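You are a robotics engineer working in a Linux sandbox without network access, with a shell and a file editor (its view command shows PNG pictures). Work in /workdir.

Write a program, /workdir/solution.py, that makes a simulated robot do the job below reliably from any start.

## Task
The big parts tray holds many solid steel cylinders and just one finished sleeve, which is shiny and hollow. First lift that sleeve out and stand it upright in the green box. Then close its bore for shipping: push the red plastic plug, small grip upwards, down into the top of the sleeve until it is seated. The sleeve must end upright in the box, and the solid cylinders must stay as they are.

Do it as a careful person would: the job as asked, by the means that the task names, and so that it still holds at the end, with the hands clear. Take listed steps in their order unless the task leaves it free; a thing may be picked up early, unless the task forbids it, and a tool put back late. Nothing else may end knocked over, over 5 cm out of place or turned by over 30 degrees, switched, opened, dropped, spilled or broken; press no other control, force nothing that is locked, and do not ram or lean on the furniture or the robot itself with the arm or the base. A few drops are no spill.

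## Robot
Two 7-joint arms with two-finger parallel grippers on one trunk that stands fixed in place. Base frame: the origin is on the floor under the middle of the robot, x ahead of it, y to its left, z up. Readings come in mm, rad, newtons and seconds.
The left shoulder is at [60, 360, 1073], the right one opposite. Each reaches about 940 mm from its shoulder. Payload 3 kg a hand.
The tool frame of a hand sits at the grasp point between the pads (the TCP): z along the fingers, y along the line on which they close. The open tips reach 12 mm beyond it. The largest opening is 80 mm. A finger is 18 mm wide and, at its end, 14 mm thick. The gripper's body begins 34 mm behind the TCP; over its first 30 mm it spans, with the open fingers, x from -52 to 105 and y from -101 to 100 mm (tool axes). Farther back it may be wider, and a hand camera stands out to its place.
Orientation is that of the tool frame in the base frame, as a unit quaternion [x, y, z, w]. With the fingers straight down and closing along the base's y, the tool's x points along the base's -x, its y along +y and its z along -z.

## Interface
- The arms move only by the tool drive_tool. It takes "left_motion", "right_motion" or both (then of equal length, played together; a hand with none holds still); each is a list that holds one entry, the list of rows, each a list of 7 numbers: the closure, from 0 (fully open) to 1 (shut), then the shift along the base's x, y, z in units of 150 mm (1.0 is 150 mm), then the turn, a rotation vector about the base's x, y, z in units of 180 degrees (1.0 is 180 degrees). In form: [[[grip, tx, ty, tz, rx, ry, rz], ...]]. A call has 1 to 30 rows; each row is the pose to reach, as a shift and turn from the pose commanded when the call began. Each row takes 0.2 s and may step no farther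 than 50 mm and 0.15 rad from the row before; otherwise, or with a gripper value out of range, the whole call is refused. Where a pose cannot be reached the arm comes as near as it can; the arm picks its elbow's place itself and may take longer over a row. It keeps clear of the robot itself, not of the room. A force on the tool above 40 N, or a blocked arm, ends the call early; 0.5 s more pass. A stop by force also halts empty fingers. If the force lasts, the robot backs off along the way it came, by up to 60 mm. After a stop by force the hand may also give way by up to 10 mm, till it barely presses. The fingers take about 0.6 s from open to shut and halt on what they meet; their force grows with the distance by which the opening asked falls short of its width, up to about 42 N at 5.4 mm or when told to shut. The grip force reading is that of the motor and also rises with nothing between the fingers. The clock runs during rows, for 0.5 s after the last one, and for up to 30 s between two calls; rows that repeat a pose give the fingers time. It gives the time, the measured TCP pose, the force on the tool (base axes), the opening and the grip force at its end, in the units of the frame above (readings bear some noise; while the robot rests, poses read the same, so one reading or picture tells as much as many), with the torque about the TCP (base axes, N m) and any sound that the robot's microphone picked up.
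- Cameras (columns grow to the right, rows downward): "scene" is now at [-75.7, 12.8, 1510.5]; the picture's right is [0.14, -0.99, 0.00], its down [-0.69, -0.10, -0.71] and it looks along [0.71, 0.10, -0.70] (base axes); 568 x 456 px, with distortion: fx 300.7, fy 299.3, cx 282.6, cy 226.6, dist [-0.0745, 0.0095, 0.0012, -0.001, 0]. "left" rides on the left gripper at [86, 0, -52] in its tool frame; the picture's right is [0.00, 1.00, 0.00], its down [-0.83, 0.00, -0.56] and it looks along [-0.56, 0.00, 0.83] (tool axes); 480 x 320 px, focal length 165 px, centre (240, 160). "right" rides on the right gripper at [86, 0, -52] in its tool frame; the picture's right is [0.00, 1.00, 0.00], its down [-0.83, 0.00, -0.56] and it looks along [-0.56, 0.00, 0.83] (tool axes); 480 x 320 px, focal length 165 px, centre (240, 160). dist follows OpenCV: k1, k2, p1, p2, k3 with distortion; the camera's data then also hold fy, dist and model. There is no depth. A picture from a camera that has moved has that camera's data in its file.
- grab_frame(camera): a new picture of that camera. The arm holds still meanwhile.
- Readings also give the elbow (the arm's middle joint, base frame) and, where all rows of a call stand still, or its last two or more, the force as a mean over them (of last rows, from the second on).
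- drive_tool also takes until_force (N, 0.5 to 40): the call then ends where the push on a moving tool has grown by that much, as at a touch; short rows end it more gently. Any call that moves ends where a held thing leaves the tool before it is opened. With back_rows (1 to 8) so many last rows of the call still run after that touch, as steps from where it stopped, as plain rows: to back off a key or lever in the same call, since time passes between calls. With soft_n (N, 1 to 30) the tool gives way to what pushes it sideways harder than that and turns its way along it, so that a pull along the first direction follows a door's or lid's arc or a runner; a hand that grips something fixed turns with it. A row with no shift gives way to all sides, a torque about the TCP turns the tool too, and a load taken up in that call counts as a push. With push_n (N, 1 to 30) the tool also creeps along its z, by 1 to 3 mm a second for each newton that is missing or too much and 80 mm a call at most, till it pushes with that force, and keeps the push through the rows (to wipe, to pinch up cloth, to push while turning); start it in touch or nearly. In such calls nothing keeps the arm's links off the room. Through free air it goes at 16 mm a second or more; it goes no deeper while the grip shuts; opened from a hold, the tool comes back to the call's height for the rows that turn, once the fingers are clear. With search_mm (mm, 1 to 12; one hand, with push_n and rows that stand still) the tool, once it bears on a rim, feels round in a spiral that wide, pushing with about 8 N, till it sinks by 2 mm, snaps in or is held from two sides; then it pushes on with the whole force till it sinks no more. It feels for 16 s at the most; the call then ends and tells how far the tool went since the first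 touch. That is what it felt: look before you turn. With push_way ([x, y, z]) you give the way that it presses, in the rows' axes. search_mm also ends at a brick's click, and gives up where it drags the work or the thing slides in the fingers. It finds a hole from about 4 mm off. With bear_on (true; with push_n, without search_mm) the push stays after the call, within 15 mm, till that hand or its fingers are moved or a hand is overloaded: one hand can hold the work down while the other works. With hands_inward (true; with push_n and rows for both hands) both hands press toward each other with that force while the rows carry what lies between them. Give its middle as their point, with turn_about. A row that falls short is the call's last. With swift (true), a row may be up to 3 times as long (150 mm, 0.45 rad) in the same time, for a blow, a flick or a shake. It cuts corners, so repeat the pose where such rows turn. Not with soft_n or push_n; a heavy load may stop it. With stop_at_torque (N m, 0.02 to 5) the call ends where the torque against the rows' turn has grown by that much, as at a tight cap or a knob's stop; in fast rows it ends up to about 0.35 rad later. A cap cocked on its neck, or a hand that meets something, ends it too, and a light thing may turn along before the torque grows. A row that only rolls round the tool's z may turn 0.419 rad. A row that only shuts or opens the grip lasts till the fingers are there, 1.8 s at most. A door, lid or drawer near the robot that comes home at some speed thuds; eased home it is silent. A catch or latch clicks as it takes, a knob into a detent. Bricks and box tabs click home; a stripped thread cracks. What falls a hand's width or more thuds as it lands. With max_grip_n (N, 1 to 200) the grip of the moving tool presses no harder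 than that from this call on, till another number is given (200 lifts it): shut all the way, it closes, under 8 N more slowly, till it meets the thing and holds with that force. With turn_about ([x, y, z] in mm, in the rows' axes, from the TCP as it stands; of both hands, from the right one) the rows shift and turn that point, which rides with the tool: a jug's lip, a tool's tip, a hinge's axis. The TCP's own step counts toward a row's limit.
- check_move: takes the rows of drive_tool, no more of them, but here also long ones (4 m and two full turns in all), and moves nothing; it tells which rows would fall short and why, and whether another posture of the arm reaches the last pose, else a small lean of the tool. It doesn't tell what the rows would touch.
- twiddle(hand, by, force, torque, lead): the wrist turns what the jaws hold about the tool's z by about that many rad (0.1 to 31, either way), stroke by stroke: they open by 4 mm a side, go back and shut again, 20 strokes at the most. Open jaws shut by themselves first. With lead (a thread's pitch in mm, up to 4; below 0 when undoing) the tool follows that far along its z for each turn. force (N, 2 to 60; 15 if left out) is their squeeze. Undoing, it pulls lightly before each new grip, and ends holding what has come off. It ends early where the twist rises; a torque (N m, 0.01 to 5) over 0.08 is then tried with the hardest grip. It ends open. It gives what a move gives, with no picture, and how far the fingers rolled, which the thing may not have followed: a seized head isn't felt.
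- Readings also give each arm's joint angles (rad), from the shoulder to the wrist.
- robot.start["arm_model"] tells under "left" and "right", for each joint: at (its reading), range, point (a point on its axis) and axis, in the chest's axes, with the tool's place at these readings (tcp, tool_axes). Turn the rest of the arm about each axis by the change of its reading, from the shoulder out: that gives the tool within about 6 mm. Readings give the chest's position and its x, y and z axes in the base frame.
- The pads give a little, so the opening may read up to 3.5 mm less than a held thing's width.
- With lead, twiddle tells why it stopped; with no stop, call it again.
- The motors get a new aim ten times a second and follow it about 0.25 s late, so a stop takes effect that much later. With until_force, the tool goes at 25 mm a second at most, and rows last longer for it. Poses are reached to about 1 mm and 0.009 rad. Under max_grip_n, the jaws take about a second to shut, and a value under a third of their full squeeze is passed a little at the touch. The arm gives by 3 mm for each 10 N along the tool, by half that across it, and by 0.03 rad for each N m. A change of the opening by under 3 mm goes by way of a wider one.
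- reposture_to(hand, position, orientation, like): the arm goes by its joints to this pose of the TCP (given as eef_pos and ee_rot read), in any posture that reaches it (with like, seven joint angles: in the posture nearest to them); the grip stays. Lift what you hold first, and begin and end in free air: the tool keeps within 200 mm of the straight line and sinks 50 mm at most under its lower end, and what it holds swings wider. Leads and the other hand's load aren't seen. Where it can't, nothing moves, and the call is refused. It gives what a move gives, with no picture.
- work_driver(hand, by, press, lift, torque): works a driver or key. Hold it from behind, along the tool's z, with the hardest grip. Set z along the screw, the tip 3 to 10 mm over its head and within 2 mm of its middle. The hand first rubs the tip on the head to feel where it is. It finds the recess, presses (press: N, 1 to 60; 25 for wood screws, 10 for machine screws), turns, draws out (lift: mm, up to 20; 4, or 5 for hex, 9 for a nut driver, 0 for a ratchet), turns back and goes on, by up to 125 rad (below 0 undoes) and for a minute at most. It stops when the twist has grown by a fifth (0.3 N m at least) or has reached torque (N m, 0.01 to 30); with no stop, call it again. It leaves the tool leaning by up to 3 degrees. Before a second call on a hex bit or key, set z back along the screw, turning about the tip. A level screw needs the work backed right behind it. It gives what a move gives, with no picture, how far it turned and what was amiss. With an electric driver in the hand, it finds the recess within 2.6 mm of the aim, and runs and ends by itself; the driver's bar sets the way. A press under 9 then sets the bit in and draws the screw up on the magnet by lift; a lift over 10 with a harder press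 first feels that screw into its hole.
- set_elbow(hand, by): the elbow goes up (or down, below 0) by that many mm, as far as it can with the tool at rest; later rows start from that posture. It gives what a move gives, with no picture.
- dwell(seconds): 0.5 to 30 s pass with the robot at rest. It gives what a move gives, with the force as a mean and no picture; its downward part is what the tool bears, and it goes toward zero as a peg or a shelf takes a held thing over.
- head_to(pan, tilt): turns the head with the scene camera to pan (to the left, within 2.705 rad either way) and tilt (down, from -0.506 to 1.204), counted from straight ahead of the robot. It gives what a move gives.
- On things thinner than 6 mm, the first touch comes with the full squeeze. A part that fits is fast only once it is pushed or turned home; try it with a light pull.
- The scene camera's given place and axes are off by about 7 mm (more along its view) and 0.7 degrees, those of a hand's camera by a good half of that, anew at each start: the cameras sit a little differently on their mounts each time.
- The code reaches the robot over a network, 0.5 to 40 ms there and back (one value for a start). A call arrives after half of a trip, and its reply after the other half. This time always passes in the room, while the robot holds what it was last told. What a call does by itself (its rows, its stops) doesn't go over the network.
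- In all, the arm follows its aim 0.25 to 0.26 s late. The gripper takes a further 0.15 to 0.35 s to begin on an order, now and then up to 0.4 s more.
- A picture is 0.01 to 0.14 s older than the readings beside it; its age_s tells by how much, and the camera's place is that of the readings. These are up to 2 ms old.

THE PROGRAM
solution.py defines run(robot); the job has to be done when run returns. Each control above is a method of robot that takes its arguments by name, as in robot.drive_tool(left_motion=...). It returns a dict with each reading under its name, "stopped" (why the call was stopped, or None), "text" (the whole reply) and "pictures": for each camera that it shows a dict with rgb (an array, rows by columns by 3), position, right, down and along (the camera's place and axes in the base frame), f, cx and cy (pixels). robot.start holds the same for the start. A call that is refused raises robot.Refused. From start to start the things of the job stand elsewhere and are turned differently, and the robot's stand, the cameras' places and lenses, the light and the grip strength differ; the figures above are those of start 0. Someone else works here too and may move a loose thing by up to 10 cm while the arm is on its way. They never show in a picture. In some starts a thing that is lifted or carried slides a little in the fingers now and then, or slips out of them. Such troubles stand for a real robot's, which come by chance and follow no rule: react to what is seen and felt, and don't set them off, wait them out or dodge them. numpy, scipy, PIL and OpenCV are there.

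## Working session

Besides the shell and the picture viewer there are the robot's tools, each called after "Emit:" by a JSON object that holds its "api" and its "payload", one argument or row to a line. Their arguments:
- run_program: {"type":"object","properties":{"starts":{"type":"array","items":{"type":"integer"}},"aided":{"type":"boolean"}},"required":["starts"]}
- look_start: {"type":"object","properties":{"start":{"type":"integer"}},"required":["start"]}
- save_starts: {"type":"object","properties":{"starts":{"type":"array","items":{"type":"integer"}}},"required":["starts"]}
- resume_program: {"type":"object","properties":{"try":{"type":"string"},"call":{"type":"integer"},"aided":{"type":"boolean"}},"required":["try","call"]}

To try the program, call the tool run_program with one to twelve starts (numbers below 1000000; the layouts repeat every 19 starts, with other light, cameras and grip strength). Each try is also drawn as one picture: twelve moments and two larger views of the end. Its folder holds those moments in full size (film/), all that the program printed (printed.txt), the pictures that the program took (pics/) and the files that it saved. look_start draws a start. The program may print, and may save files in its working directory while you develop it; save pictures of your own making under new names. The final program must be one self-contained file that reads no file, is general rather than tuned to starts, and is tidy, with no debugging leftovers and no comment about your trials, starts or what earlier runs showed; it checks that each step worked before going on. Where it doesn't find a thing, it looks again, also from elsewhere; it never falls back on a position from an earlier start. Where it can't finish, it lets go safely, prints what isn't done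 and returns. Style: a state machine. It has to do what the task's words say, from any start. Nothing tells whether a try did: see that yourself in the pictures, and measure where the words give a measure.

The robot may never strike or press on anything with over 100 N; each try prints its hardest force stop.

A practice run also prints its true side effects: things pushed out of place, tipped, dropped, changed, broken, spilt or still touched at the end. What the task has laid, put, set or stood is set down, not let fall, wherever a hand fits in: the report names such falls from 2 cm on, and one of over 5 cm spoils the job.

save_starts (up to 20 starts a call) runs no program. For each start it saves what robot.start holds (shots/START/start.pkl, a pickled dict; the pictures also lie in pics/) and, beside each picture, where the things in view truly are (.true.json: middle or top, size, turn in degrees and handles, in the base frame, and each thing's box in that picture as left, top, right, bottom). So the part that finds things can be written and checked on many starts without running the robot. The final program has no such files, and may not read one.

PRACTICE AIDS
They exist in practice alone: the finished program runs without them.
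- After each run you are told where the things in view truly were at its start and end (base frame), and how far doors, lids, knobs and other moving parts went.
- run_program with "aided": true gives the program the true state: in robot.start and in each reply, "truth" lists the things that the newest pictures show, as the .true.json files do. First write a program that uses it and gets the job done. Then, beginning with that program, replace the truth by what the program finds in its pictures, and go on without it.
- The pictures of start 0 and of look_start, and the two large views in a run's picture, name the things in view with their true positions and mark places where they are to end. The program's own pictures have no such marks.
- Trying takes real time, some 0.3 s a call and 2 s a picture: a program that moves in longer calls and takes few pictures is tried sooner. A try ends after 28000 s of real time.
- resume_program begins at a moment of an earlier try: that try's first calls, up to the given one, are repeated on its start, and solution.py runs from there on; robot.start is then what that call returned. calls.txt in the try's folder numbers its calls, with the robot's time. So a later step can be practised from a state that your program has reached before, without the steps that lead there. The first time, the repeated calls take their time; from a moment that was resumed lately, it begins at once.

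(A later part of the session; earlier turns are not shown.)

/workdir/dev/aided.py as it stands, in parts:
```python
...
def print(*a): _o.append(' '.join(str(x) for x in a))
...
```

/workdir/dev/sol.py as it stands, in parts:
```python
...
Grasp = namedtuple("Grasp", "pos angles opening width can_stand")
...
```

```bash
cd /workdir; cat > dev/rec.sh <<'E'
for f in /workdir/runs/$1*; do echo == $f; grep -E "^grasp|^spot|^touchdown|left the tool|40 N|blocked|pic.*scene" $f/out.txt | sed -e "s/array//g; s/np.float64//g; s/, ('plug.*//; s/Grasp(pos=//; s/\(\.[0-9][0-9]\)[0-9]*/\1/g; s/F \[.*the held/SLIP/" | cut -c1-${2:-130}; done
E
bash dev/rec.sh 015
```

```text
== /workdir/runs/015_start40
   pic 1 scene [('eeve', [647.0, -375.0, 769.0], 0)
   pic 7 scene [('eeve', [647.0, -375.0, 769.0], 0)
   36.6 r [373.3, 258.2, 854.5] [27.0, 10.0, 0.0] SLIP thing left the tool; the commanded pose is now the measured one
   pic 18 scene [('eeve', [403.0, 213.0, 752.0], 90)
grasp ([411.88, 199.69, 761.  ]), angles=((-3.90), 0.0), opening=(58.30), width=34.0, can_stand=True)
   94.0 l [410.8, 198.5, 860.8] [136.0, -0.0, -0.0] SLIP thing left the tool; the commanded pose is now the measured one
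spot [364.11 177.92 787.72] [-117.19  -70.47]
   pic 19 scene [('eeve', [396.0, 200.0, 752.0], 90)
grasp ([406.89, 187.59, 754.96]), angles=((-3.94), 0.17), opening=(55.05), width=34.0, can_stand=True)
spot [365.91 177.96 783.23] [-117.19  -71.05]
   110.7 l [381.1, 181.7, 865.4] [-157.0, -10.0, -0.0] SLIP thing left the tool; the commanded pose is now the measured one
   pic 20 scene [('eeve', [321.0, 191.0, 764.0], 0)
   pic 31 scene [('eeve', [522.0, 315.0, 752.0], 90)
grasp ([522.37, 315.93, 754.83]), angles=((-1.95), 0.34), opening=(78.0), width=58.0, can_stand=False)
   185.9 l [522.3, 316.0, 842.6] [-112.0, -19.0, 0.0] SLIP thing left the tool; the commanded pose is now the measured one
spot [506.8  304.25 754.4 ] [-52.12  19.48]
   pic 32 scene [('eeve', [522.0, 312.0, 752.0], 90)
grasp ([522.29, 312.96, 754.83]), angles=((-1.86), 0.34), opening=(78.00), width=58.0, can_stand=False)
spot [506.63 304.48 753.12] [-52.12  19.48]
touchdown True [ 0.07 -1.58  0.28]
   pic 33 scene [('eeve', [503.0, 308.0, 752.0], 90)
grasp ([518.81, 318.54, 760.48]), angles=((-2.55), 0.34), opening=(54.0), width=34.0, can_stand=True)
   237.2 l [518.0, 318.2, 837.0] [-146.0, -20.0, -0.0] SLIP thing left the tool; the commanded pose is now the measured one
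spot [502.61 326.2  784.8 ] [ 24.09 -63.03]
   pic 34 scene [('eeve', [505.0, 310.0, 752.0], 90)
grasp ([519.15, 319.43, 754.83]), angles=((-2.55), 0.34), opening=(54.0), width=34.0, can_stand=True)
spot [513.34 309.24 784.01] [ 22.37 -63.03]
   258.9 l [514.2, 308.4, 865.7] [2.0, -20.0, 0.0] SLIP thing left the tool; the commanded pose is now the measured one
   pic 35 scene [('eeve', [543.0, 308.0, 752.0], 90)
grasp ([524.08, 309.72, 760.48]), angles=((-0.09), 0.34), opening=(54.0), width=34.0, can_stand=True)
spot [515.59 313.48 786.06] [ 79.66 -63.03]
== /workdir/runs/015_start41
   pic 1 scene [('eeve', [749.0, -317.0, 764.0], 0)
   pic 7 scene [('eeve', [749.0, -317.0, 764.0], 0)
   pic 18 scene [('eeve', [724.0, -393.0, 752.0], 90)
grasp ([ 741.  , -393.  ,  754.83]), angles=((3.14), 0.34), opening=(54.00), width=34.0, can_stand=True)
   pic 19 scene [('eeve', [724.0, -393.0, 752.0], 90)
grasp ([ 741.  , -393.  ,  754.83]), angles=((3.14), 0.34), opening=(54.00), width=34.0, can_stand=True)
   pic 20 scene [('eeve', [724.0, -393.0, 752.0], 90)
grasp ([ 741.  , -393.  ,  754.83]), angles=((3.14), 0.34), opening=(54.00), width=34.0, can_stand=True)
   pic 21 scene [('eeve', [724.0, -393.0, 752.0], 90)
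grasp ([ 741.  , -393.  ,  754.83]), angles=((3.14), 0.34), opening=(54.00), width=34.0, can_stand=True)
   pic 22 scene [('eeve', [724.0, -393.0, 752.0], 90)
grasp ([ 741.  , -393.  ,  754.83]), angles=((3.14), 0.34), opening=(54.00), width=34.0, can_stand=True)
== /workdir/runs/015_start43
   pic 1 scene [('eeve', [797.0, -208.0, 769.0], 0)
   pic 7 scene [('eeve', [797.0, -208.0, 769.0], 0)
   pic 18 scene [('eeve', [785.0, -99.0, 752.0], 90)
grasp ([ 780.11, -115.28,  760.48]), angles=((1.27), 0.34), opening=(54.0), width=34.0, can_stand=False)
   80.3 r [780.6, -116.0, 865.2] [73.0, -20.0, -0.0] SLIP thing left the tool; the commanded pose is now the measured one
spot [ 755.88 -153.29  761.11] [62.28 19.48]
   pic 19 scene [('eeve', [717.0, -133.0, 752.0], 90)
grasp ([ 716.71, -133.96,  754.83]), angles=((1.27), 0.34), opening=(54.0), width=34.0, can_stand=False)
spot [ 747.85 -155.52  754.57] [61.46 19.48]
touchdown True [0.35 1.12 4.53]
   pic 20 scene [('eeve', [749.0, -153.0, 752.0], 90)
grasp ([ 756.16, -138.69,  761.  ]), angles=((-1.61), 0.0), opening=(62.19), width=34.0, can_stand=True)
spot [ 751.42 -151.41  785.17] [-98.15 -70.47]
touchdown True [-0.12 -0.29  5.33]
   pic 21 scene [('eeve', [749.0, -167.0, 764.0], 0)
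   pic 32 scene [('eeve', [795.0, -337.0, 752.0], 90)
grasp ([ 778.72, -341.89,  754.83]), angles=((0.29), 0.34), opening=(54.0), width=34.0, can_stand=True)
spot [ 785.06 -335.32  783.21] [-83.96 -63.03]
   212.6 r [785.9, -337.5, 864.2] [-84.0, 24.0, -0.0] SLIP thing left the tool; the commanded pose is now the measured one
spot [ 784.9  -335.31  783.21] [-112.61  -63.03]
   pic 33 scene [('eeve', [783.0, -250.0, 755.0], 98)
grasp ([ 783.  , -268.94,  762.04]), angles=((1.57), 0.34), opening=(54.00), width=34.0, can_stand=True)
spot [ 770.54 -293.15  784.44] [-80.3  -68.18]
   237.3 r [775.4, -278.3, 865.5] [9.0, -19.0, 0.0] SLIP thing left the tool; the commanded pose is now the measured one
   pic 34 scene [('eeve', [814.0, -278.0, 752.0], 90)
grasp ([ 801.21, -289.19,  754.83]), angles=((0.71), 0.34), opening=(54.0), width=34.0, can_stand=True)
spot [ 800.83 -287.6   783.46] [-109.18  -63.03]
   pic 35 scene [('eeve', [751.0, -269.0, 752.0], 90)
grasp ([ 739.81, -281.79,  754.83]), angles=((0.85), 0.34), opening=(54.0), width=34.0, can_stand=True)
spot [ 739.86 -289.5   783.84] [-80.06 -63.03]
touchdown True [ 0.04  0.1  -0.34]
   pic 36 scene [('eeve', [739.0, -292.0, 764.0], 0)
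   306.5 r [791.8, -437.4, 855.6] [-41.0, 13.0, 0.0] SLIP thing left the tool; the commanded pose is now the measured one
== /workdir/runs/015_start44
   pic 1 scene [('eeve', [742.0, -365.0, 769.0], 0)
   pic 7 scene [('eeve', [742.0, -365.0, 769.0], 0)
   32.8 r [740.2, -359.9, 863.2] [43.0, 0.0, 0.0] SLIP thing left the tool; the commanded pose is now the measured one
   pic 10 scene [('eeve', [783.0, -367.0, 752.0], 90)
grasp ([ 799.24, -369.95,  754.96]), angles=((2.96), 0.17), opening=(54.00), width=34.0, can_stand=True)
   50.1 r [798.2, -370.4, 855.6] [170.0, -10.0, 0.0] SLIP thing left the tool; the commanded pose is now the measured one
spot [457.02 233.43 783.1 ] [142.35 -71.05]
   pic 11 scene [('eeve', [800.0, -355.0, 752.0], 90)
grasp ([ 815.74, -357.86,  761.  ]), angles=((2.96), 0.0), opening=(54.0), width=34.0, can_stand=True)
spot [472.26 218.15 786.46] [140.68 -70.47]
touchdown True [ 0.44 -0.45 -0.46]
   pic 12 scene [('eeve', [459.0, 226.0, 764.0], 0)
```

```bash
cd /workdir; cat > dev/holds.py <<'E'
import sys,glob,re,numpy as np
for pat in sys.argv[1:]:
  for r in sorted(glob.glob('/workdir/runs/'+pat+'*')):
    o=[];hold=None;st='';prev={}
    for l in open(r+'/out.txt'):
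        if l.startswith('STATE'): st=l.split()[1]
        if l.startswith('grasp Grasp'): st='lying'
        m=re.match(r'\s+([\d.]+) ([lr]) \[(.*?)\].* op ([\d.]+)',l)
        if not m: continue
        t=float(m[1]);p=np.array(eval(m[3]));op=float(m[4]);h=m[2]
        if hold is None and h in prev and prev[h]-op>6 and np.linalg.norm(p-pp)<3 and op>5: hold=[st[-5:],t,0,op,p[2]]
        elif hold:
            hold[2]+=np.linalg.norm(p-pp)
            if op<2 or op>hold[3]+5:
                o.append('%s(z%.0f w%.0f) %.0fs %.0fmm %s'%(hold[0],hold[4],hold[3],t-hold[1],hold[2],'SLIP' if op<2 else 'ok'));hold=None
        prev[h]=op;pp=p
    if any('SLIP' in x for x in o): print(r.split('_')[-1],' | '.join(o))
E
python dev/holds.py 012 015; grep -A12 -m1 "^grasp" runs/015_start41/out.txt | cut -c1-190; tail -12 runs/015_start44/out.txt | cut -c1-150
```

```text
start10 leeve(z780 w34) 8s 570mm SLIP
start13 leeve(z779 w34) 2s 85mm SLIP | leeve(z779 w34) 5s 394mm SLIP
start15 leeve(z779 w34) 5s 368mm SLIP
start22 leeve(z779 w34) 5s 326mm SLIP
start24 leeve(z780 w34) 4s 289mm SLIP
start6 leeve(z779 w34) 18s 720mm ok | _plug(z771 w11) 5s 308mm SLIP
start40 fetch(z780 w34) 9s 775mm SLIP | lying(z762 w33) 2s 99mm SLIP | lying(z755 w33) 5s 139mm SLIP | fetch(z779 w34) 8s 231mm ok | lying(z754 w58) 2s 88mm SLIP | lying(z753 w58) 17s 243mm ok | lying(z760 w34) 2s 77mm SLIP | lying(z755 w33) 8s 121mm SLIP | lying(z760 w33) 4s 105mm ok
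start43 fetch(z779 w33) 8s 157mm ok | lying(z761 w33) 2s 104mm SLIP | lying(z755 w33) 15s 256mm ok | lying(z760 w33) 15s 197mm ok | fetch(z777 w34) 9s 237mm ok | lying(z757 w33) 8s 116mm SLIP | lying(z761 w33) 5s 116mm SLIP | lying(z754 w34) 2s 110mm SLIP | lying(z756 w34) 19s 200mm ok | fetch(z779 w33) 6s 242mm SLIP
start44 fetch(z780 w34) 2s 83mm SLIP | lying(z755 w34) 2s 100mm SLIP | lying(z761 w33) 22s 876mm ok | fetch(z780 w33) 8s 118mm ok
grasp Grasp(pos=array([ 741.  , -393.  ,  754.83]), angles=(np.float64(3.141592653589793), 0.34), opening=np.float64(54.00000000000001), width=34.0, can_stand=True)
   70.0 r [741.0, -392.9, 864.6] [-180.0, -20.0, -0.0] F [-0.4, 0.4, 0.3] op 53.80  
   71.2 r [741.0, -392.5, 814.5] [180.0, -20.0, 0.0] F [-0.2, -0.3, -0.6] op 53.80  
   74.6 r [740.7, -393.2, 779.8] [180.0, -19.0, 0.0] F [1.1, 1.1, 0.5] op 53.80 {'until_force': 4} stopped in row 14 (right hand): the force on the tool changed by as much as was asked; the 
   76.1 r [740.8, -393.2, 780.1] [180.0, -19.0, 0.0] F [-0.8, -0.1, 0.6] op 53.80  
   77.8 r [740.1, -393.0, 864.8] [180.0, -19.0, 0.0] F [-0.8, 0.3, 0.5] op 53.80  
STATE fetch
   pic 19 scene [('eeve', [724.0, -393.0, 752.0], 90), ('plug', [581.0, 289.0, 753.0], 0)]
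grasp Grasp(pos=array([ 741.  , -393.  ,  754.83]), angles=(np.float64(3.141592653589793), 0.34), opening=np.float64(54.00000000000001), width=34.0, can_stand=True)
   78.8 r [740.9, -392.9, 865.0] [-179.0, -19.0, -0.0] F [-0.7, 0.6, 0.6] op 53.80  
   80.1 r [740.9, -393.2, 816.0] [180.0, -20.0, 0.0] F [0.2, 0.3, -0.2] op 53.80  
   83.5 r [741.8, -393.0, 779.8] [180.0, -19.0, 0.0] F [0.3, -0.3, -0.8] op 53.80 {'until_force': 4} stopped in row 15 (right hand): the force on the tool changed by as much as was asked; th
   85.0 r [741.3, -392.8, 780.2] [180.0, -19.0, 0.0] F [-0.3, -0.2, 1.1] op 53.80  
   118.0 l [440.4, 205.6, 904.6] [36.0, 26.0, -0.0] F [0.0, 0.1, 0.3] op 60.20  
   120.7 l [482.2, 480.0, 1029.7] [0.0, -0.0, 0.0] F [-0.5, -0.5, -1.3] op 79.80  
   124.5 r [450.5, -39.7, 979.2] [0.0, 0.0, -0.0] F [0.1, -0.2, 0.2] op 80.10  
   pic 15 right [('eeve', [375.0, 80.0, 17.0], 90), ('plug', [669.0, 349.0, 753.0], 0), (' box', [497.0, 43.0, 762.0], 0)]
   127.2 r [450.4, 168.8, 980.3] [0.0, 0.0, -0.0] F [0.3, 0.1, 0.6] op 80.10  
   pic 16 right [('eeve', [375.0, 80.0, 17.0], 90), ('plug', [669.0, 349.0, 753.0], 0), (' box', [497.0, 43.0, 762.0], 0)]
   130.2 r [670.6, 41.1, 977.6] [-0.0, -0.0, 0.0] F [-0.2, 0.4, 0.0] op 80.10  
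   pic 17 right [('eeve', [375.0, 80.0, 17.0], 90), ('plug', [669.0, 349.0, 753.0], 0), (' box', [497.0, 43.0, 762.0], 0)]
   132.9 r [698.6, -180.4, 981.9] [0.0, 0.0, 0.0] F [-0.6, 0.2, 0.1] op 80.10  
   pic 18 right [('eeve', [375.0, 80.0, 17.0], 90), ('plug', [669.0, 349.0, 753.0], 0), (' box', [497.0, 43.0, 762.0], 0)]
   135.5 r [699.3, -400.9, 980.6] [0.0, 0.0, 0.0] F [0.1, 0.1, -0.5] op 80.10  
   pic 19 right [('eeve', [375.0, 80.0, 17.0], 90), ('plug', [669.0, 349.0, 753.0], 0)]
```

```bash
cd /workdir; ls; ls src dev runs; wc -l src/*; cat src/build.sh; cat src/a_head.py
```

```text
__pycache__
dev
pics
runs
shots
solution.py
src
start0
summ.py
dev:
aided.py
brief.py
events.py
find.py
holds.py
lib.py
mont.py
mot.py
mounts.pkl
pads.py
pads2.py
rec.sh
s1.py
sol.py
t1.py
t10.py
t2.py
t3.py
t4.py
t5.py
t6.py
t7.py
t8.py
t9.py
vis.py

runs:
002_start0
003_start0
004_start1
004_start11
004_start12
004_start14
004_start17
004_start3
004_start5
004_start9
005_start21
005_start23
005_start25
005_start26
005_start27
005_start29
005_start30
005_start32
005_start34
005_start35
005_start37
005_start38
006_start0
007_start18
008_start2
008_start4
009_start4
010_start4
011_start4
012_start10
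012_start13
012_start15
012_start16
012_start19
012_start20
012_start22
012_start24
012_start28
012_start6
012_start7
012_start8
013_start0
014_start40
014_start41
014_start43
015_start40
015_start41
015_start43
015_start44

src:
a_head.py
b_vis.py
build.sh
c_arm.py
d_job.py
p1.py
p2.py
z_dev.py
   60 src/a_head.py
  353 src/b_vis.py
    6 src/build.sh
  147 src/c_arm.py
  514 src/d_job.py
   19 src/p1.py
   39 src/p2.py
   28 src/z_dev.py
 1166 total
#!/bin/bash
cd /workdir/src
if [ "$1" = final ]; then cat a_head.py b_vis.py c_arm.py d_job.py | grep -v '^ *note(' > ../solution.py
else cat a_head.py b_vis.py c_arm.py d_job.py $@ z_dev.py > ../solution.py; fi
cat a_head.py b_vis.py c_arm.py d_job.py z_dev.py > ../dev/sol.py
python -m py_compile ../solution.py
"""Stand the finished sleeve in the green box and close its bore with the red plug.

Lengths are in mm and angles in rad, in the robot's base frame. The file has three parts: finding things in
pictures, moving an arm, and the state machine that does the job.
"""
from collections import Counter, namedtuple
from itertools import islice, product

import cv2
import numpy as np
from scipy.ndimage import map_coordinates
from scipy.optimize import least_squares, minimize
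from scipy.spatial.transform import Rotation

UP = np.array([0.0, 0.0, 1.0])
FINGERS_DOWN = Rotation.from_quat([0, 1, 0, 0])

BENCH_Z = 735.0
TOPS_Z = BENCH_Z + 60
BOX_SIZE = np.array([150.0, 110.0, 55.0])
BOX_FLOOR_Z = BENCH_Z + 4
SLEEVE_HEIGHT, SLEEVE_WIDTH = 58.0, 34.0
PLUG_HEIGHT, PLUG_SHAFT, PLUG_FLANGE = 36.0, 18.0, 19.7
GRIP_WIDTH, FLANGE_WIDTH = 11.0, 30.0
# Shaft, flange and grip, each from one (height, radius) to another.
PLUG_PARTS = (((0.0, 8.6), (18.0, 9.5)), ((18.0, 14.7), (21.4, 14.7)), ((20.0, 5.85), (36.0, 5.85)))
PLUG_TILTS = (0.0, 1.25, 2.13)
PAD = np.array([[x, y, z] for x in (-9.0, 9.0) for y in (0.0, 8.6) for z in (-5.6, 9.3)])

CARRY_Z = BENCH_Z + 130
LOOKOUT_Z = BENCH_Z + 245
PARK = {"left": (480, 480, 1030), "right": (480, -400, 1030)}
LOOKOUTS = (("right", 450, -40), ("right", 450, 170), ("right", 670, 40), ("right", 700, -180), ("right", 700, -400))
MORE_LOOKOUTS = (("right", 790, -290), ("left", 720, 130), ("left", 700, 380), ("left", 450, 400))

# The middle of a thing's lower end, and the direction from there to its upper end.
Pose = namedtuple("Pose", "foot axis")
# A way to take a lying thing: where the hand goes, how wide it opens, and how wide the thing is there.
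Grasp = namedtuple("Grasp", "pos angles opening width can_stand")


def unit(v):
    return np.asarray(v, float) / np.linalg.norm(v)


def heading(angle):
    return np.array([np.cos(angle), np.sin(angle), 0.0])


def apart(a, b):
    """Level distance between places."""
    return np.linalg.norm(np.asarray(a)[..., :2] - np.asarray(b)[..., :2], axis=-1)


def circle(axis, count=24):
    u = unit(np.cross(axis, [0.3, 0.8, 0.52]))
    angles = np.linspace(0, 2 * np.pi, count, endpoint=False)[:, None]
    return np.cos(angles) * u + np.sin(angles) * np.cross(axis, u)
```

```bash
cd /workdir; cat src/b_vis.py
```

```text
# ---------------------------------------------------------------------------------------------------- pictures

class View:
    """One picture, white balanced and free of distortion, with its camera's geometry."""

    def __init__(self, picture):
        self.axes = np.array([picture["right"], picture["down"], picture["along"]], float)
        self.origin = np.array(picture["position"], float)
        self.focal = np.array([picture["f"], picture.get("fy", picture["f"])])
        self.centre = np.array([picture["cx"], picture["cy"]])
        rgb = picture["rgb"].astype(np.float32)
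        if "dist" in picture:
            matrix = np.diag([*self.focal, 1.0])
            matrix[:2, 2] = self.centre
            rgb = cv2.undistort(rgb, matrix, np.array(picture["dist"], float))
        high, low = rgb.max(axis=2), rgb.min(axis=2)
        pale = rgb[(high < 1.35 * low) & (low > 50) & (high < 250)]
        if len(pale) > 500:
            rgb = rgb / np.median(pale / pale.mean(axis=1, keepdims=True), axis=0)
        self.rgb = rgb
        self.log_rgb = np.log(rgb + 10)

    def project(self, points):
        local = (np.asarray(points) - self.origin) @ self.axes.T
        return self.centre + self.focal * local[..., :2] / np.maximum(local[..., 2:], 1.0)

    def on_level(self, pixel, z):
        ray = np.append((pixel - self.centre) / self.focal, 1.0) @ self.axes
        return self.origin + ray * (z - self.origin[2]) / min(ray[2], -1e-6)

    def scale(self, point):
        """Pixels to the millimetre at that point."""
        return self.focal[0] / max((point - self.origin) @ self.axes[2], 1.0)

    def sample(self, image, points):
        """The image's values at a grid of points in the room; not a number outside the picture."""
        pixels = self.project(points).astype(np.float32)
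        return cv2.remap(image, pixels[..., 0], pixels[..., 1], cv2.INTER_LINEAR, borderValue=[np.nan] * 4)

    def remount(self, error):
        """Correct the camera's place by a shift along its axes and a roll (in 1/50 rad)."""
        self.origin = self.origin + error[:3] @ self.axes
        self.axes = Rotation.from_rotvec([0, 0, error[3] / 50]).as_matrix().T @ self.axes

    def hide_hand(self, hand_pos, hand_rot, opening):
        mask = np.zeros(self.rgb.shape[:2], np.uint8)
        for side in (-1, 1):
            finger = [[x, side * (opening / 2 + y), z] for x in (-11, 11)
                      for y, z in ((-1, 12), (15, 12), (-1, -8), (8, -36), (36, -36))]
            cv2.fillConvexPoly(mask, cv2.convexHull(np.int32(self.project(hand_pos + hand_rot.apply(finger)))), 1)
        mask[-28:] = 1
        self.log_rgb[mask > 0] = np.nan


def measure_mount(view, hand_pos, hand_rot, opening):
    """Quality and value of a hand camera's error on its mount, from the outline of the two black pads."""
    grey = cv2.GaussianBlur(view.rgb.mean(axis=2), (0, 0), 0.6) + 5
    steps = np.linspace(0.1, 0.9, 7)[:, None, None]
    probes = []
    for side in (-1, 1):
        pad = (hand_pos + hand_rot.apply((PAD + [0, opening / 2, 0]) * [1, side, 1]) - view.origin) @ view.axes.T
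        flat = pad[:, :2] / pad[:, 2:]
        col, row = np.int32(view.centre + view.focal * flat.mean(axis=0))
        black = cv2.blur(grey, (13, 19))[row - 16:row + 17, col - 18:col + 19].min()
        corners = pad[cv2.convexHull(flat.astype(np.float32), returnPoints=False)[:, 0]]
        ends = np.roll(corners, -1, axis=0)
        edges = ends[:, :2] / ends[:, 2:] - corners[:, :2] / corners[:, 2:]
        normals = edges[:, ::-1] * [1, -1] / np.linalg.norm(edges, axis=1, keepdims=True)
        probes.append((np.clip(grey / black - 1.1, 0, 1), corners + steps * (ends - corners), normals))

    def contrast(error, reach):
        total = 0.0
        for light, points, normals in probes:
            local = (points - error[:3]) @ Rotation.from_rotvec([0, 0, error[3] / 50]).as_matrix()
            pixels = view.centre + view.focal * local[..., :2] / local[..., 2:]
            for sign in (1, -1):
                probe = pixels + sign * reach * normals
                total += sign * map_coordinates(light, [probe[..., 1], probe[..., 0]], order=1).mean()
        return total / 2

    error = max((np.array([x, y, z, 0.0]) for x in range(-8, 9, 2) for y in range(-8, 9, 2) for z in (-6, 0, 6)),
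                key=lambda e: contrast(e, 4.0))
    for reach in (3.0, 1.3):
        error = minimize(lambda e: -contrast(e, reach), error, method="Nelder-Mead",
                         options={"initial_simplex": error + np.eye(5, 4), "xatol": 0.02, "fatol": 1e-4}).x
    return contrast(error, 3.0), error


def patches(view, colour):
    """Area, middle and outline pixels of each red or green patch, largest first."""
    r, g, b = np.moveaxis(cv2.GaussianBlur(view.rgb, (0, 0), 0.5), 2, 0)
    if colour == "red":
        strength, mask = r - b, (r > 1.6 * g + 8) & (r > 1.6 * b + 8)
    else:
        strength, mask = g - r, (g > 1.25 * r + 4) & (g > 1.1 * b + 2)
    _, labels, stats, middles = cv2.connectedComponentsWithStats(mask.astype(np.uint8))
    found = []
    for k in 1 + np.argsort(-stats[1:, 4])[:10]:
        if stats[k, 4] < 12:
            break
        corner = np.maximum(stats[k, :2] - 5, 0)
        window = np.s_[corner[1]:corner[1] + stats[k, 3] + 10, corner[0]:corner[0] + stats[k, 2] + 10]
        own = (labels[window] == k).astype(np.uint8)
        near = cv2.dilate(own, np.ones((5, 5)))
        full = cv2.dilate(strength[window] * own, np.ones((7, 7)))
        level = cv2.resize(near * strength[window] / np.maximum(full, 15), None, fx=3, fy=3)
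        contours = cv2.findContours((level > 0.45).astype(np.uint8), cv2.RETR_EXTERNAL, cv2.CHAIN_APPROX_NONE)[0]
        if contours:
            outline = (max(contours, key=len)[:, 0] - 1) / 3 + corner
            outline = outline[::1 + len(outline) // 200]
            inside = np.all((outline > 2) & (outline < np.array(mask.shape[::-1]) - 3), axis=1)
            found.append((stats[k, 4], middles[k], outline[inside]))
    return found


def outline_gap(view, parts, pixels):
    """How far pixels lie outside the outline of a body made of convex parts."""
    gaps = []
    for part in parts:
        hull = view.project(part)
        hull = hull[cv2.convexHull(hull.astype(np.float32), returnPoints=False)[:, 0]]
        edges = np.roll(hull, -1, axis=0) - hull
        normals = edges[:, ::-1] * [1, -1] / (np.linalg.norm(edges, axis=1, keepdims=True) + 1e-9)
        gaps.append((pixels @ normals.T - (hull * normals).sum(axis=1)).max(axis=1))
    return np.min(gaps, axis=0)


def outline_area(view, parts):
    """Pixels of the picture that a body made of convex parts covers."""
    canvas = np.zeros(2 * np.array(view.rgb.shape[:2]), np.uint8)
    for part in parts:
        cv2.fillConvexPoly(canvas, cv2.convexHull(np.int32(2 * np.clip(view.project(part), -3000, 3000))), 1)
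    return max(np.count_nonzero(canvas) / 4, 1.0)


def box_corners(x, y, yaw):
    corners = [[sx * (BOX_SIZE[0] / 2 - a), sy * (BOX_SIZE[1] / 2 - b), z] for sx in (-1, 1) for sy in (-1, 1)
               for a, b in ((0, 4), (4, 0)) for z in (0, BOX_SIZE[2])]
    return Rotation.from_rotvec(UP * yaw).apply(corners) + [x, y, BENCH_Z]


def outside_box(points, box):
    """How far points lie outside the box's walls, seen from above; below zero within them."""
    local = (np.asarray(points)[..., :2] - box[:2]) @ Rotation.from_rotvec(UP * box[2]).as_matrix()[:2, :2]
    return (np.abs(local) - BOX_SIZE[:2] / 2).max(axis=-1)


def find_box(view):
    """(x, y, yaw) of the green box, or None."""
    for area, middle, outline in patches(view, "green"):
        guess = view.on_level(middle, BENCH_Z + 25)
        if len(outline) < 20 or np.linalg.norm(guess[:2]) > 1100:
            continue
        if not 0.25 < area / outline_area(view, [box_corners(*guess[:2], 0.8)]) < 1.6:
            continue

        def misfit(p):
            gaps = outline_gap(view, [box_corners(p[0], p[1], p[2] / 60)], outline) / view.scale(guess)
            return np.where(gaps > 0, gaps, -2 * np.sqrt(np.log1p(gaps ** 2 / 4)))

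        fit = min((least_squares(misfit, [*guess[:2], 60 * yaw], max_nfev=25) for yaw in (0.1, 0.9, 1.7, 2.5)),
                  key=lambda f: f.cost)
        box = fit.x / [1, 1, 60]
        if np.median(np.abs(fit.fun)) < 3.5 and area > 0.55 * outline_area(view, [box_corners(*box)]):
            return box
    return None


def plug_parts(pose):
    rim = circle(pose.axis)
    return [np.vstack([pose.foot + height * pose.axis + radius * rim for height, radius in part])
            for part in PLUG_PARTS]


def sleeve_parts(pose):
    rim = SLEEVE_WIDTH / 2 * circle(pose.axis)
    return [np.vstack([pose.foot + rim, pose.foot + SLEEVE_HEIGHT * pose.axis + rim])]


def resting_plug(x, y, yaw, tilt, floor):
    """The plug at rest on a floor, with its flange over (x, y)."""
    axis = np.sin(tilt) * heading(yaw) + np.cos(tilt) * UP
    lowest = min(height * axis[2] - radius * np.sin(tilt) for part in PLUG_PARTS for height, radius in part)
    return Pose(np.array([x - PLUG_FLANGE * axis[0], y - PLUG_FLANGE * axis[1], floor - lowest]), axis)


def find_plugs(view, floor=BENCH_Z, tilts=PLUG_TILTS):
    """A pose for each red patch that has the plug's size and outline, best first."""
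    found = []
    for area, middle, outline in patches(view, "red"):
        guess = view.on_level(middle, floor + PLUG_SHAFT)
        if len(outline) < 8 or np.linalg.norm(guess[:2]) > 1050:
            continue
        if not 0.35 < area / outline_area(view, plug_parts(Pose(guess - PLUG_SHAFT * UP, UP))) < 2.0:
            continue
        outline, fits = outline[::1 + len(outline) // 60], []
        for tilt in tilts:
            def pose(p):
                return resting_plug(p[0], p[1], p[2] / 15, tilt, floor)

            for yaw in np.arange(6 if tilt else 1) * 1.05:
                fit = least_squares(lambda p: outline_gap(view, plug_parts(pose(p)), outline), [*guess[:2], 15 * yaw],
                                    loss="soft_l1", max_nfev=12, ftol=1e-2)
                fits.append((np.abs(fit.fun).mean() + (0.1 if tilt else 0), pose(fit.x)))
        best = min(fits, key=lambda f: f[0])
        if best[0] < 0.5 + view.scale(guess):
            found.append(best)
    return [pose for _, pose in sorted(found, key=lambda f: f[0])]


def find_held_plug(view, hand_pos, hand_rot, held):
    """The plug's pose in the tool's frame, now that it may have slid from `held`; or None."""
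    def slid(shift):
        return Pose(held.foot + [0, shift[0], 0] - shift[1] * held.axis, held.axis)

    def parts(shift):
        return [hand_pos + hand_rot.apply(part) for part in plug_parts(slid(shift))]

    expected = view.project(hand_pos + hand_rot.apply(held.foot + 15 * held.axis))
    near = [outline for _, middle, outline in patches(view, "red") if np.linalg.norm(middle - expected) < 35]
    if not near:
        return None
    outline = near[0][near[0][:, 1] < view.project(hand_pos + hand_rot.apply([9, 0, 14]))[1]]
    if len(outline) < 15:
        return None
    fit = least_squares(lambda shift: outline_gap(view, parts(shift), outline), np.zeros(2), loss="soft_l1")
    return slid(fit.x) if np.abs(fit.fun).mean() < 2.0 else None


class Plan:
    """Part of the room seen from above, on which pictures are laid out at a chosen height."""

    def __init__(self, centre, half, cell):
        steps = [c + np.arange(-h, h + cell, cell) for c, h in zip(centre, np.broadcast_to(half, 2))]
        self.cell = cell
        self.xy = np.stack(np.meshgrid(*steps), axis=-1)

    def lay(self, view, image, z, blur):
        points = np.dstack([self.xy, np.full(self.xy.shape[:2], z)])
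        return cv2.GaussianBlur(view.sample(image, points), (0, 0), blur / self.cell)

    def shifted(self, image, offset):
        """For each cell, the value at that offset from it."""
        return cv2.warpAffine(image, np.column_stack([np.eye(2), offset[:2] / self.cell]), image.shape[1::-1],
                              flags=cv2.INTER_LINEAR | cv2.WARP_INVERSE_MAP, borderValue=[np.nan] * 4)

    def around(self, image, radius, count=16):
        """For each cell, the values on a circle about it."""
        return np.array([self.shifted(image, radius * heading(2 * np.pi * k / count)) for k in range(count)])

    def facing(self, view, count=16):
        """For each cell, how squarely each direction of `around` points at the camera."""
        toward = view.origin[:2] - self.xy
        bearing = np.arctan2(toward[..., 1], toward[..., 0]).astype(np.float32)
        return np.array([np.cos(bearing - 2 * np.pi * k / count) for k in range(count)])

    def at(self, image, points):
        cells = (np.asarray(points)[..., :2] - self.xy[0, 0]) / self.cell
        return map_coordinates(image, [cells[..., 1], cells[..., 0]], order=1, mode="nearest")

    def best(self, score):
        """The highest score and its place, to a fraction of a cell."""
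        score = np.pad(np.nan_to_num(score, nan=-9.0), 1, constant_values=-9.0)
        row, col = np.unravel_index(np.argmax(score[1:-1, 1:-1]), self.xy.shape[:2])
        fractions = [np.clip((c - a) / (2 * max(2 * b - a - c, 1e-9)), -0.5, 0.5)
                     for a, b, c in (score[row + 1, col:col + 3], score[row:row + 3, col + 1])]
        return score[row + 1, col + 1], self.xy[row, col] + self.cell * np.array(fractions)


def weaker_half(sectors):
    """Mean of the weaker half of the sectors, so that only whole circles score."""
    pairs = np.sort((sectors + np.roll(sectors, 1, axis=0)) / 2, axis=0)
    return np.where(np.isnan(pairs[-1]), np.nan, pairs[:len(pairs) // 2].mean(axis=0))


def bore_score(view, plan):
    """High where a bright rim surrounds a dark bore at the height of the standing parts."""
    image = plan.lay(view, view.log_rgb[..., 0], TOPS_Z, 1.3)
    return weaker_half((plan.around(image, 13.5) + plan.around(image, 15.5)) / 2 - plan.around(image, 7.5))


def blank_score(view, plan):
    """High where an even, bright disc tops a darker side at the height of the standing parts."""
    image = plan.lay(view, view.log_rgb[..., 2], TOPS_Z, 1.3)
    inner, edge, outer = (plan.around(image, radius) for radius in (7, 13.5, 21))
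    near = plan.facing(view) > 0.2
    step = (np.tanh(4 * (edge - outer)) * near).sum(axis=0) / near.sum(axis=0)
    return step - 4 * np.concatenate([inner, edge]).std(axis=0)


def find_bore(view, near, within):
    """Middle of the standing sleeve's top within that distance of a place, or None."""
    plan = Plan(near, within + 22, 1.5)
    quality, middle = plan.best(np.where(apart(plan.xy, near) < within, bore_score(view, plan), np.nan))
    note("bore", quality, middle)
    return np.append(middle, TOPS_Z) if quality > 0.15 else None


def find_rim_in_box(view, box):
    """Middle of the sleeve's top, a grey ring against the green, or None."""
    z = BOX_FLOOR_Z + SLEEVE_HEIGHT
    plan = Plan(box, 100, 1.5)
    image = plan.lay(view, view.log_rgb[..., 0], z, 1.2)
    rim = plan.around(image, 14)
    score = weaker_half(np.minimum(rim - plan.around(image, 7.5), rim - plan.around(image, 21)))
    quality, middle = plan.best(np.where(outside_box(plan.xy, box) < -12, score, np.nan))
    note("rim", quality, middle)
    if quality < 0.15:
        return None
    plan = Plan(middle, 24, 0.5)
    image = plan.lay(view, view.log_rgb[..., 0], z, 0.6)
    bore, inner, outer, beyond = (plan.around(image, radius, 32) for radius in (10.0, 12.4, 15.6, 18.0))
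    far_side = np.array([heading(k * np.pi / 16)[:2] @ (middle - view.origin[:2]) > 0 for k in range(32)])
    edges = np.where(far_side[:, None, None], outer - beyond, inner - bore)
    return np.append(plan.best(np.tanh(2 * edges).mean(axis=0))[1], z)


def pooled(maps):
    """Mean score of the views that show a cell; a view on its own counts for less."""
    count = np.sum(~np.isnan(maps), axis=0)
    return np.nansum(maps, axis=0) / (count + 0.7)


class Bench:
    """What the hand cameras have shown of the bench: where it bears, and where solid cylinders stand."""

    def __init__(self):
        self.plan = Plan((660, 0), (400, 680), 2.5)
        self.discs, self.shades = [], []
        self.blanks = np.empty((0, 2))

    def add(self, view):
        shade = self.plan.lay(view, view.log_rgb.mean(axis=2), BENCH_Z, 3.0)
        self.shades.append(shade - np.nanpercentile(shade, 80))
        self.discs.append(blank_score(view, self.plan))
        score = pooled(self.discs)
        peaks = (score > 0.25) & (score == cv2.dilate(score, np.ones((21, 21))))
        self.blanks = self.plan.xy[peaks]

    def void(self):
        """From 0 to 1: how much of each cell's surroundings is the dark drop beside the bench, or unseen."""
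        brightest = np.nan_to_num(self.shades, nan=-9.0).max(axis=0)
        return cv2.blur((brightest < -0.65).astype(np.float32), (25, 25))

    def level_spots(self):
        """Places where the bench is bright and plain all round, so that a thing can be set down."""
        shades = np.sort(np.nan_to_num(self.shades, nan=-9.0), axis=0)
        shade, disc = shades[-2], cv2.getStructuringElement(cv2.MORPH_ELLIPSE, (25, 25))
        darkest = cv2.erode(shade, disc)
        plain = (darkest > -0.5) & (cv2.dilate(shade, disc) - darkest < 0.2)
        return self.plan.xy[::6, ::6][plain[::6, ::6]]
```

```bash
cd /workdir; cat src/c_arm.py; cat src/z_dev.py
```

```text
# -------------------------------------------------------------------------------------------------------- arms

def tool_rotation(yaw, lean):
    """Fingers down, then leaned toward the heading `yaw`; the camera is on the side away from that heading."""
    return Rotation.from_euler("ZY", [yaw, -lean]) * FINGERS_DOWN


def hand_points(opening):
    """Points on the fingers, body, camera and wrist, in the tool's frame."""
    fingers = [[x, side * (opening / 2 + y), z] for side in (-1, 1) for x in (-9, 9)
               for y, z in ((0, 12), (14, 12), (15, 0), (19, -10), (26, -20), (33, -30))]
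    body = [[x, y, -34 - 0.5 * max(abs(x) - 35, 0)] for x in range(-50, 51, 20) for y in range(-100, 101, 20)]
    camera = [[x, y, -40] for x in (70, 85, 100) for y in (-20, 0, 20)]
    wrist = [[-55 + abs(y) / 4, y, z] for y in range(-100, 101, 20) for z in range(-60, -261, -20)]
    return np.array(fingers + body + camera + wrist)


class Arm:
    """One arm, moved in straight lines to poses given as a place and the angles (yaw, lean)."""

    def __init__(self, robot, side):
        self.robot, self.side, self.reading = robot, side, robot.start
        self.shoulder = np.add(robot.start["chest position"], robot.start["arm_model"][side]["point"][0])
        across = self.rot.apply([0, 1, 0])
        self.angles = np.array([np.arctan2(-across[0], across[1]), 0.0])
        self.width = 80.0
        self.mounts = []

    @property
    def pos(self):
        return np.array(self.reading[self.side + "_eef_pos"])

    @property
    def rot(self):
        return Rotation.from_quat(self.reading[self.side + "_ee_rot"])

    @property
    def opening(self):
        return self.reading[self.side + "_opening"]

    def holds(self, width):
        return self.width == 0 and width - 5 < self.opening < width + 3

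    def bearing(self, point):
        return np.arctan2(point[1] - self.shoulder[1], point[0] - self.shoulder[0])

    def reaches(self, pos, angles):
        """Whether the wrist stays within the length of the arm."""
        fingers = tool_rotation(*angles).apply(UP)
        wrist = pos - 207 * fingers - self.shoulder
        along = wrist @ fingers
        return np.hypot(along, np.linalg.norm(wrist - along * fingers) - 88) < 700

    def can_follow(self, stops):
        """Whether the robot finds the whole way through these (place, angles) within reach."""
        knots = [np.append(pos, angles) for pos, angles in [(self.pos, self.angles), *stops]]
        way = np.vstack([np.linspace(a, b, 8)[1:] for a, b in zip(knots, knots[1:])])
        rows = self.rows([(knot[:3], tool_rotation(*knot[3:])) for knot in way])
        return "every row is in reach" in self.robot.check_move(**{self.side + "_motion": [rows]})["text"]

    def nearest_yaw(self, yaw, pos):
        """The same heading, or the nearest one, within the range that the wrist can roll through."""
        middle = self.bearing(pos) + (0.78 if self.side == "right" else -0.78)
        return middle + np.clip((yaw - middle + np.pi) % (2 * np.pi) - np.pi, -2.7, 2.7)

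    def rows(self, poses):
        return [[1 - self.width / 80, *(pos - self.pos) / 150, *(rot * self.rot.inv()).as_rotvec() / np.pi]
                for pos, rot in poses]

    def drive(self, rows, **options):
        self.reading = self.robot.drive_tool(**{self.side + "_motion": [rows]}, **options)
        return not self.reading["stopped"]

    def move(self, pos=None, angles=None, step=35.0, **options):
        """Returns False if something stopped the move."""
        pos = self.pos if pos is None else np.asarray(pos, float)
        angles = self.angles if angles is None else np.asarray(angles, float)
        for _ in range(8):
            slack = (self.rot * tool_rotation(*self.angles).inv()).as_rotvec()
            turn = np.abs(angles - self.angles).sum() + np.linalg.norm(slack)
            count = int(1 + max(np.linalg.norm(pos - self.pos) / step, turn / 0.12))
            shares = np.arange(1, min(count, 22) + 1) / count
            way = [self.angles + (angles - self.angles) * k for k in shares]
            poses = [(self.pos + (pos - self.pos) * k, Rotation.from_rotvec(slack * (1 - k)) * tool_rotation(*a))
                     for k, a in zip(shares, way)]
            if not self.drive(self.rows(poses + poses[-1:]), **options):
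                self.angles = min([self.angles] + way, key=lambda a: (tool_rotation(*a) * self.rot.inv()).magnitude())
                return False
            self.angles = way[-1]
            if shares[-1] == 1:
                return True
        return False

    def place(self, pos, angles=None, within=1.2, **options):
        """Move, and take out what is left of the error. Returns False if the pose was not reached."""
        for _ in range(4):
            if not self.move(pos, angles, **options):
                return False
            if np.linalg.norm(self.pos - pos) < within:
                break
        return np.linalg.norm(self.pos - pos) < within + 3

    def rise(self, z, **options):
        return self.pos[2] > z - 5 or self.move([*self.pos[:2], z], **options)

    def lower(self, pos, force):
        """Go gently to that place. Returns True if the hand met something on the way."""
        return not self.move(pos, step=3.0, until_force=force)

    def press(self, force, **options):
        return self.drive([[1 - self.width / 80, 0, 0, 0, 0, 0, 0]] * 7, push_n=force, push_way=[0, 0, -1], **options)

    def ease_off(self):
        """Take back the give of the arm, so that it no longer presses down."""
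        give = 0.3 * max(self.reading[self.side + "_wrist_force"][2], 0.0)
        self.drive([[1 - self.width / 80, 0, 0, give / 150, 0, 0, 0]] * 3)

    def set_fingers(self, width):
        self.width = width
        self.drive([[1 - width / 80, 0, 0, 0, 0, 0, 0]] * 5)

    def look(self, picture=None):
        view = View(picture or self.robot.grab_frame(camera=self.side)["pictures"][self.side])
        if self.width > 0 and len(self.mounts) < 7:
            quality, error = measure_mount(view, self.pos, self.rot, self.opening)
            if quality > 0.5:
                self.mounts.append(error)
        if self.mounts:
            view.remount(np.median(self.mounts, axis=0))
        view.hide_hand(self.pos, self.rot, self.opening)
        return view

    def look_at(self, point, offset, lean=None):
        """Bring the point to that offset in the tool's frame and take a picture."""
        options = [(yaw, tilt) for tilt in (np.arange(0, 0.5, 0.08) if lean is None else [lean])
                   for yaw in (0.0, self.bearing(point))]
        poses = [(point - tool_rotation(*angles).apply(offset), angles) for angles in options]
        self.move(*next((pose for pose in poses if self.reaches(*pose)), poses[-1]), step=25.0)
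        return self.look()

    def park(self):
        if apart(self.pos, PARK[self.side]) > 20:
            self.rise(CARRY_Z + 40)
            self.width = 80.0
            self.move(PARK[self.side], (0, 0))




import pickle as _pk, traceback as _tb, time as _tm
_o=[];_log=[];_st=['start']
def note(*a):
    if a[0]=='STATE': _st[0]=a[1]
    with np.printoptions(precision=2,suppress=True): _o.append(' '.join(('%.2f'%x if isinstance(x,(float,np.floating)) else str(x)) for x in a))
class _Rec:
    def __init__(s,r):
        s.r=r;s.start=r.start;s.Refused=r.Refused;s.last=r.start
        _log.append(dict(tag='start',r=r.start,pictures=r.start.get('pictures',{}),truth=r.start.get('truth',[])))
    def __getattr__(s,n): return getattr(s.r,n)
    def drive_tool(s,**k):
        r=s.r.drive_tool(**k);s.last=r;h='left' if 'left_motion' in k else 'right'
        e=Rotation.from_quat(r[h+'_ee_rot'])*FINGERS_DOWN.inv()
        note('   %.1f'%r['clock'],h[0],r[h+'_eef_pos'],np.round(e.as_euler('ZYX',degrees=True)).tolist(),'F',r[h+'_wrist_force'],'op',r[h+'_opening'],{a:b for a,b in k.items() if 'motion' not in a} or '',r['stopped'] or '')
        return r
    def grab_frame(s,camera):
        r=s.r.grab_frame(camera=camera)
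        _log.append(dict(tag=_st[0],cam=camera,r={k:v for k,v in s.last.items() if k not in('pictures','truth')},pictures=r['pictures'],truth=r.get('truth',[])))
        note('   pic',len(_log)-1,camera,[(t['name'][-4:],t['centre'],t['tilt']) for t in r.get('truth',[]) if t['name'] in('turned sleeve','bore plug','parts box')])
        return r
_run=run
def run(robot):
    try: _run(_Rec(robot))
    except Exception: print(_tb.format_exc())
    finally:
        _pk.dump(_log,open('log.pkl','wb'));open('out.txt','w').write('\n'.join(_o)+'\n')
```

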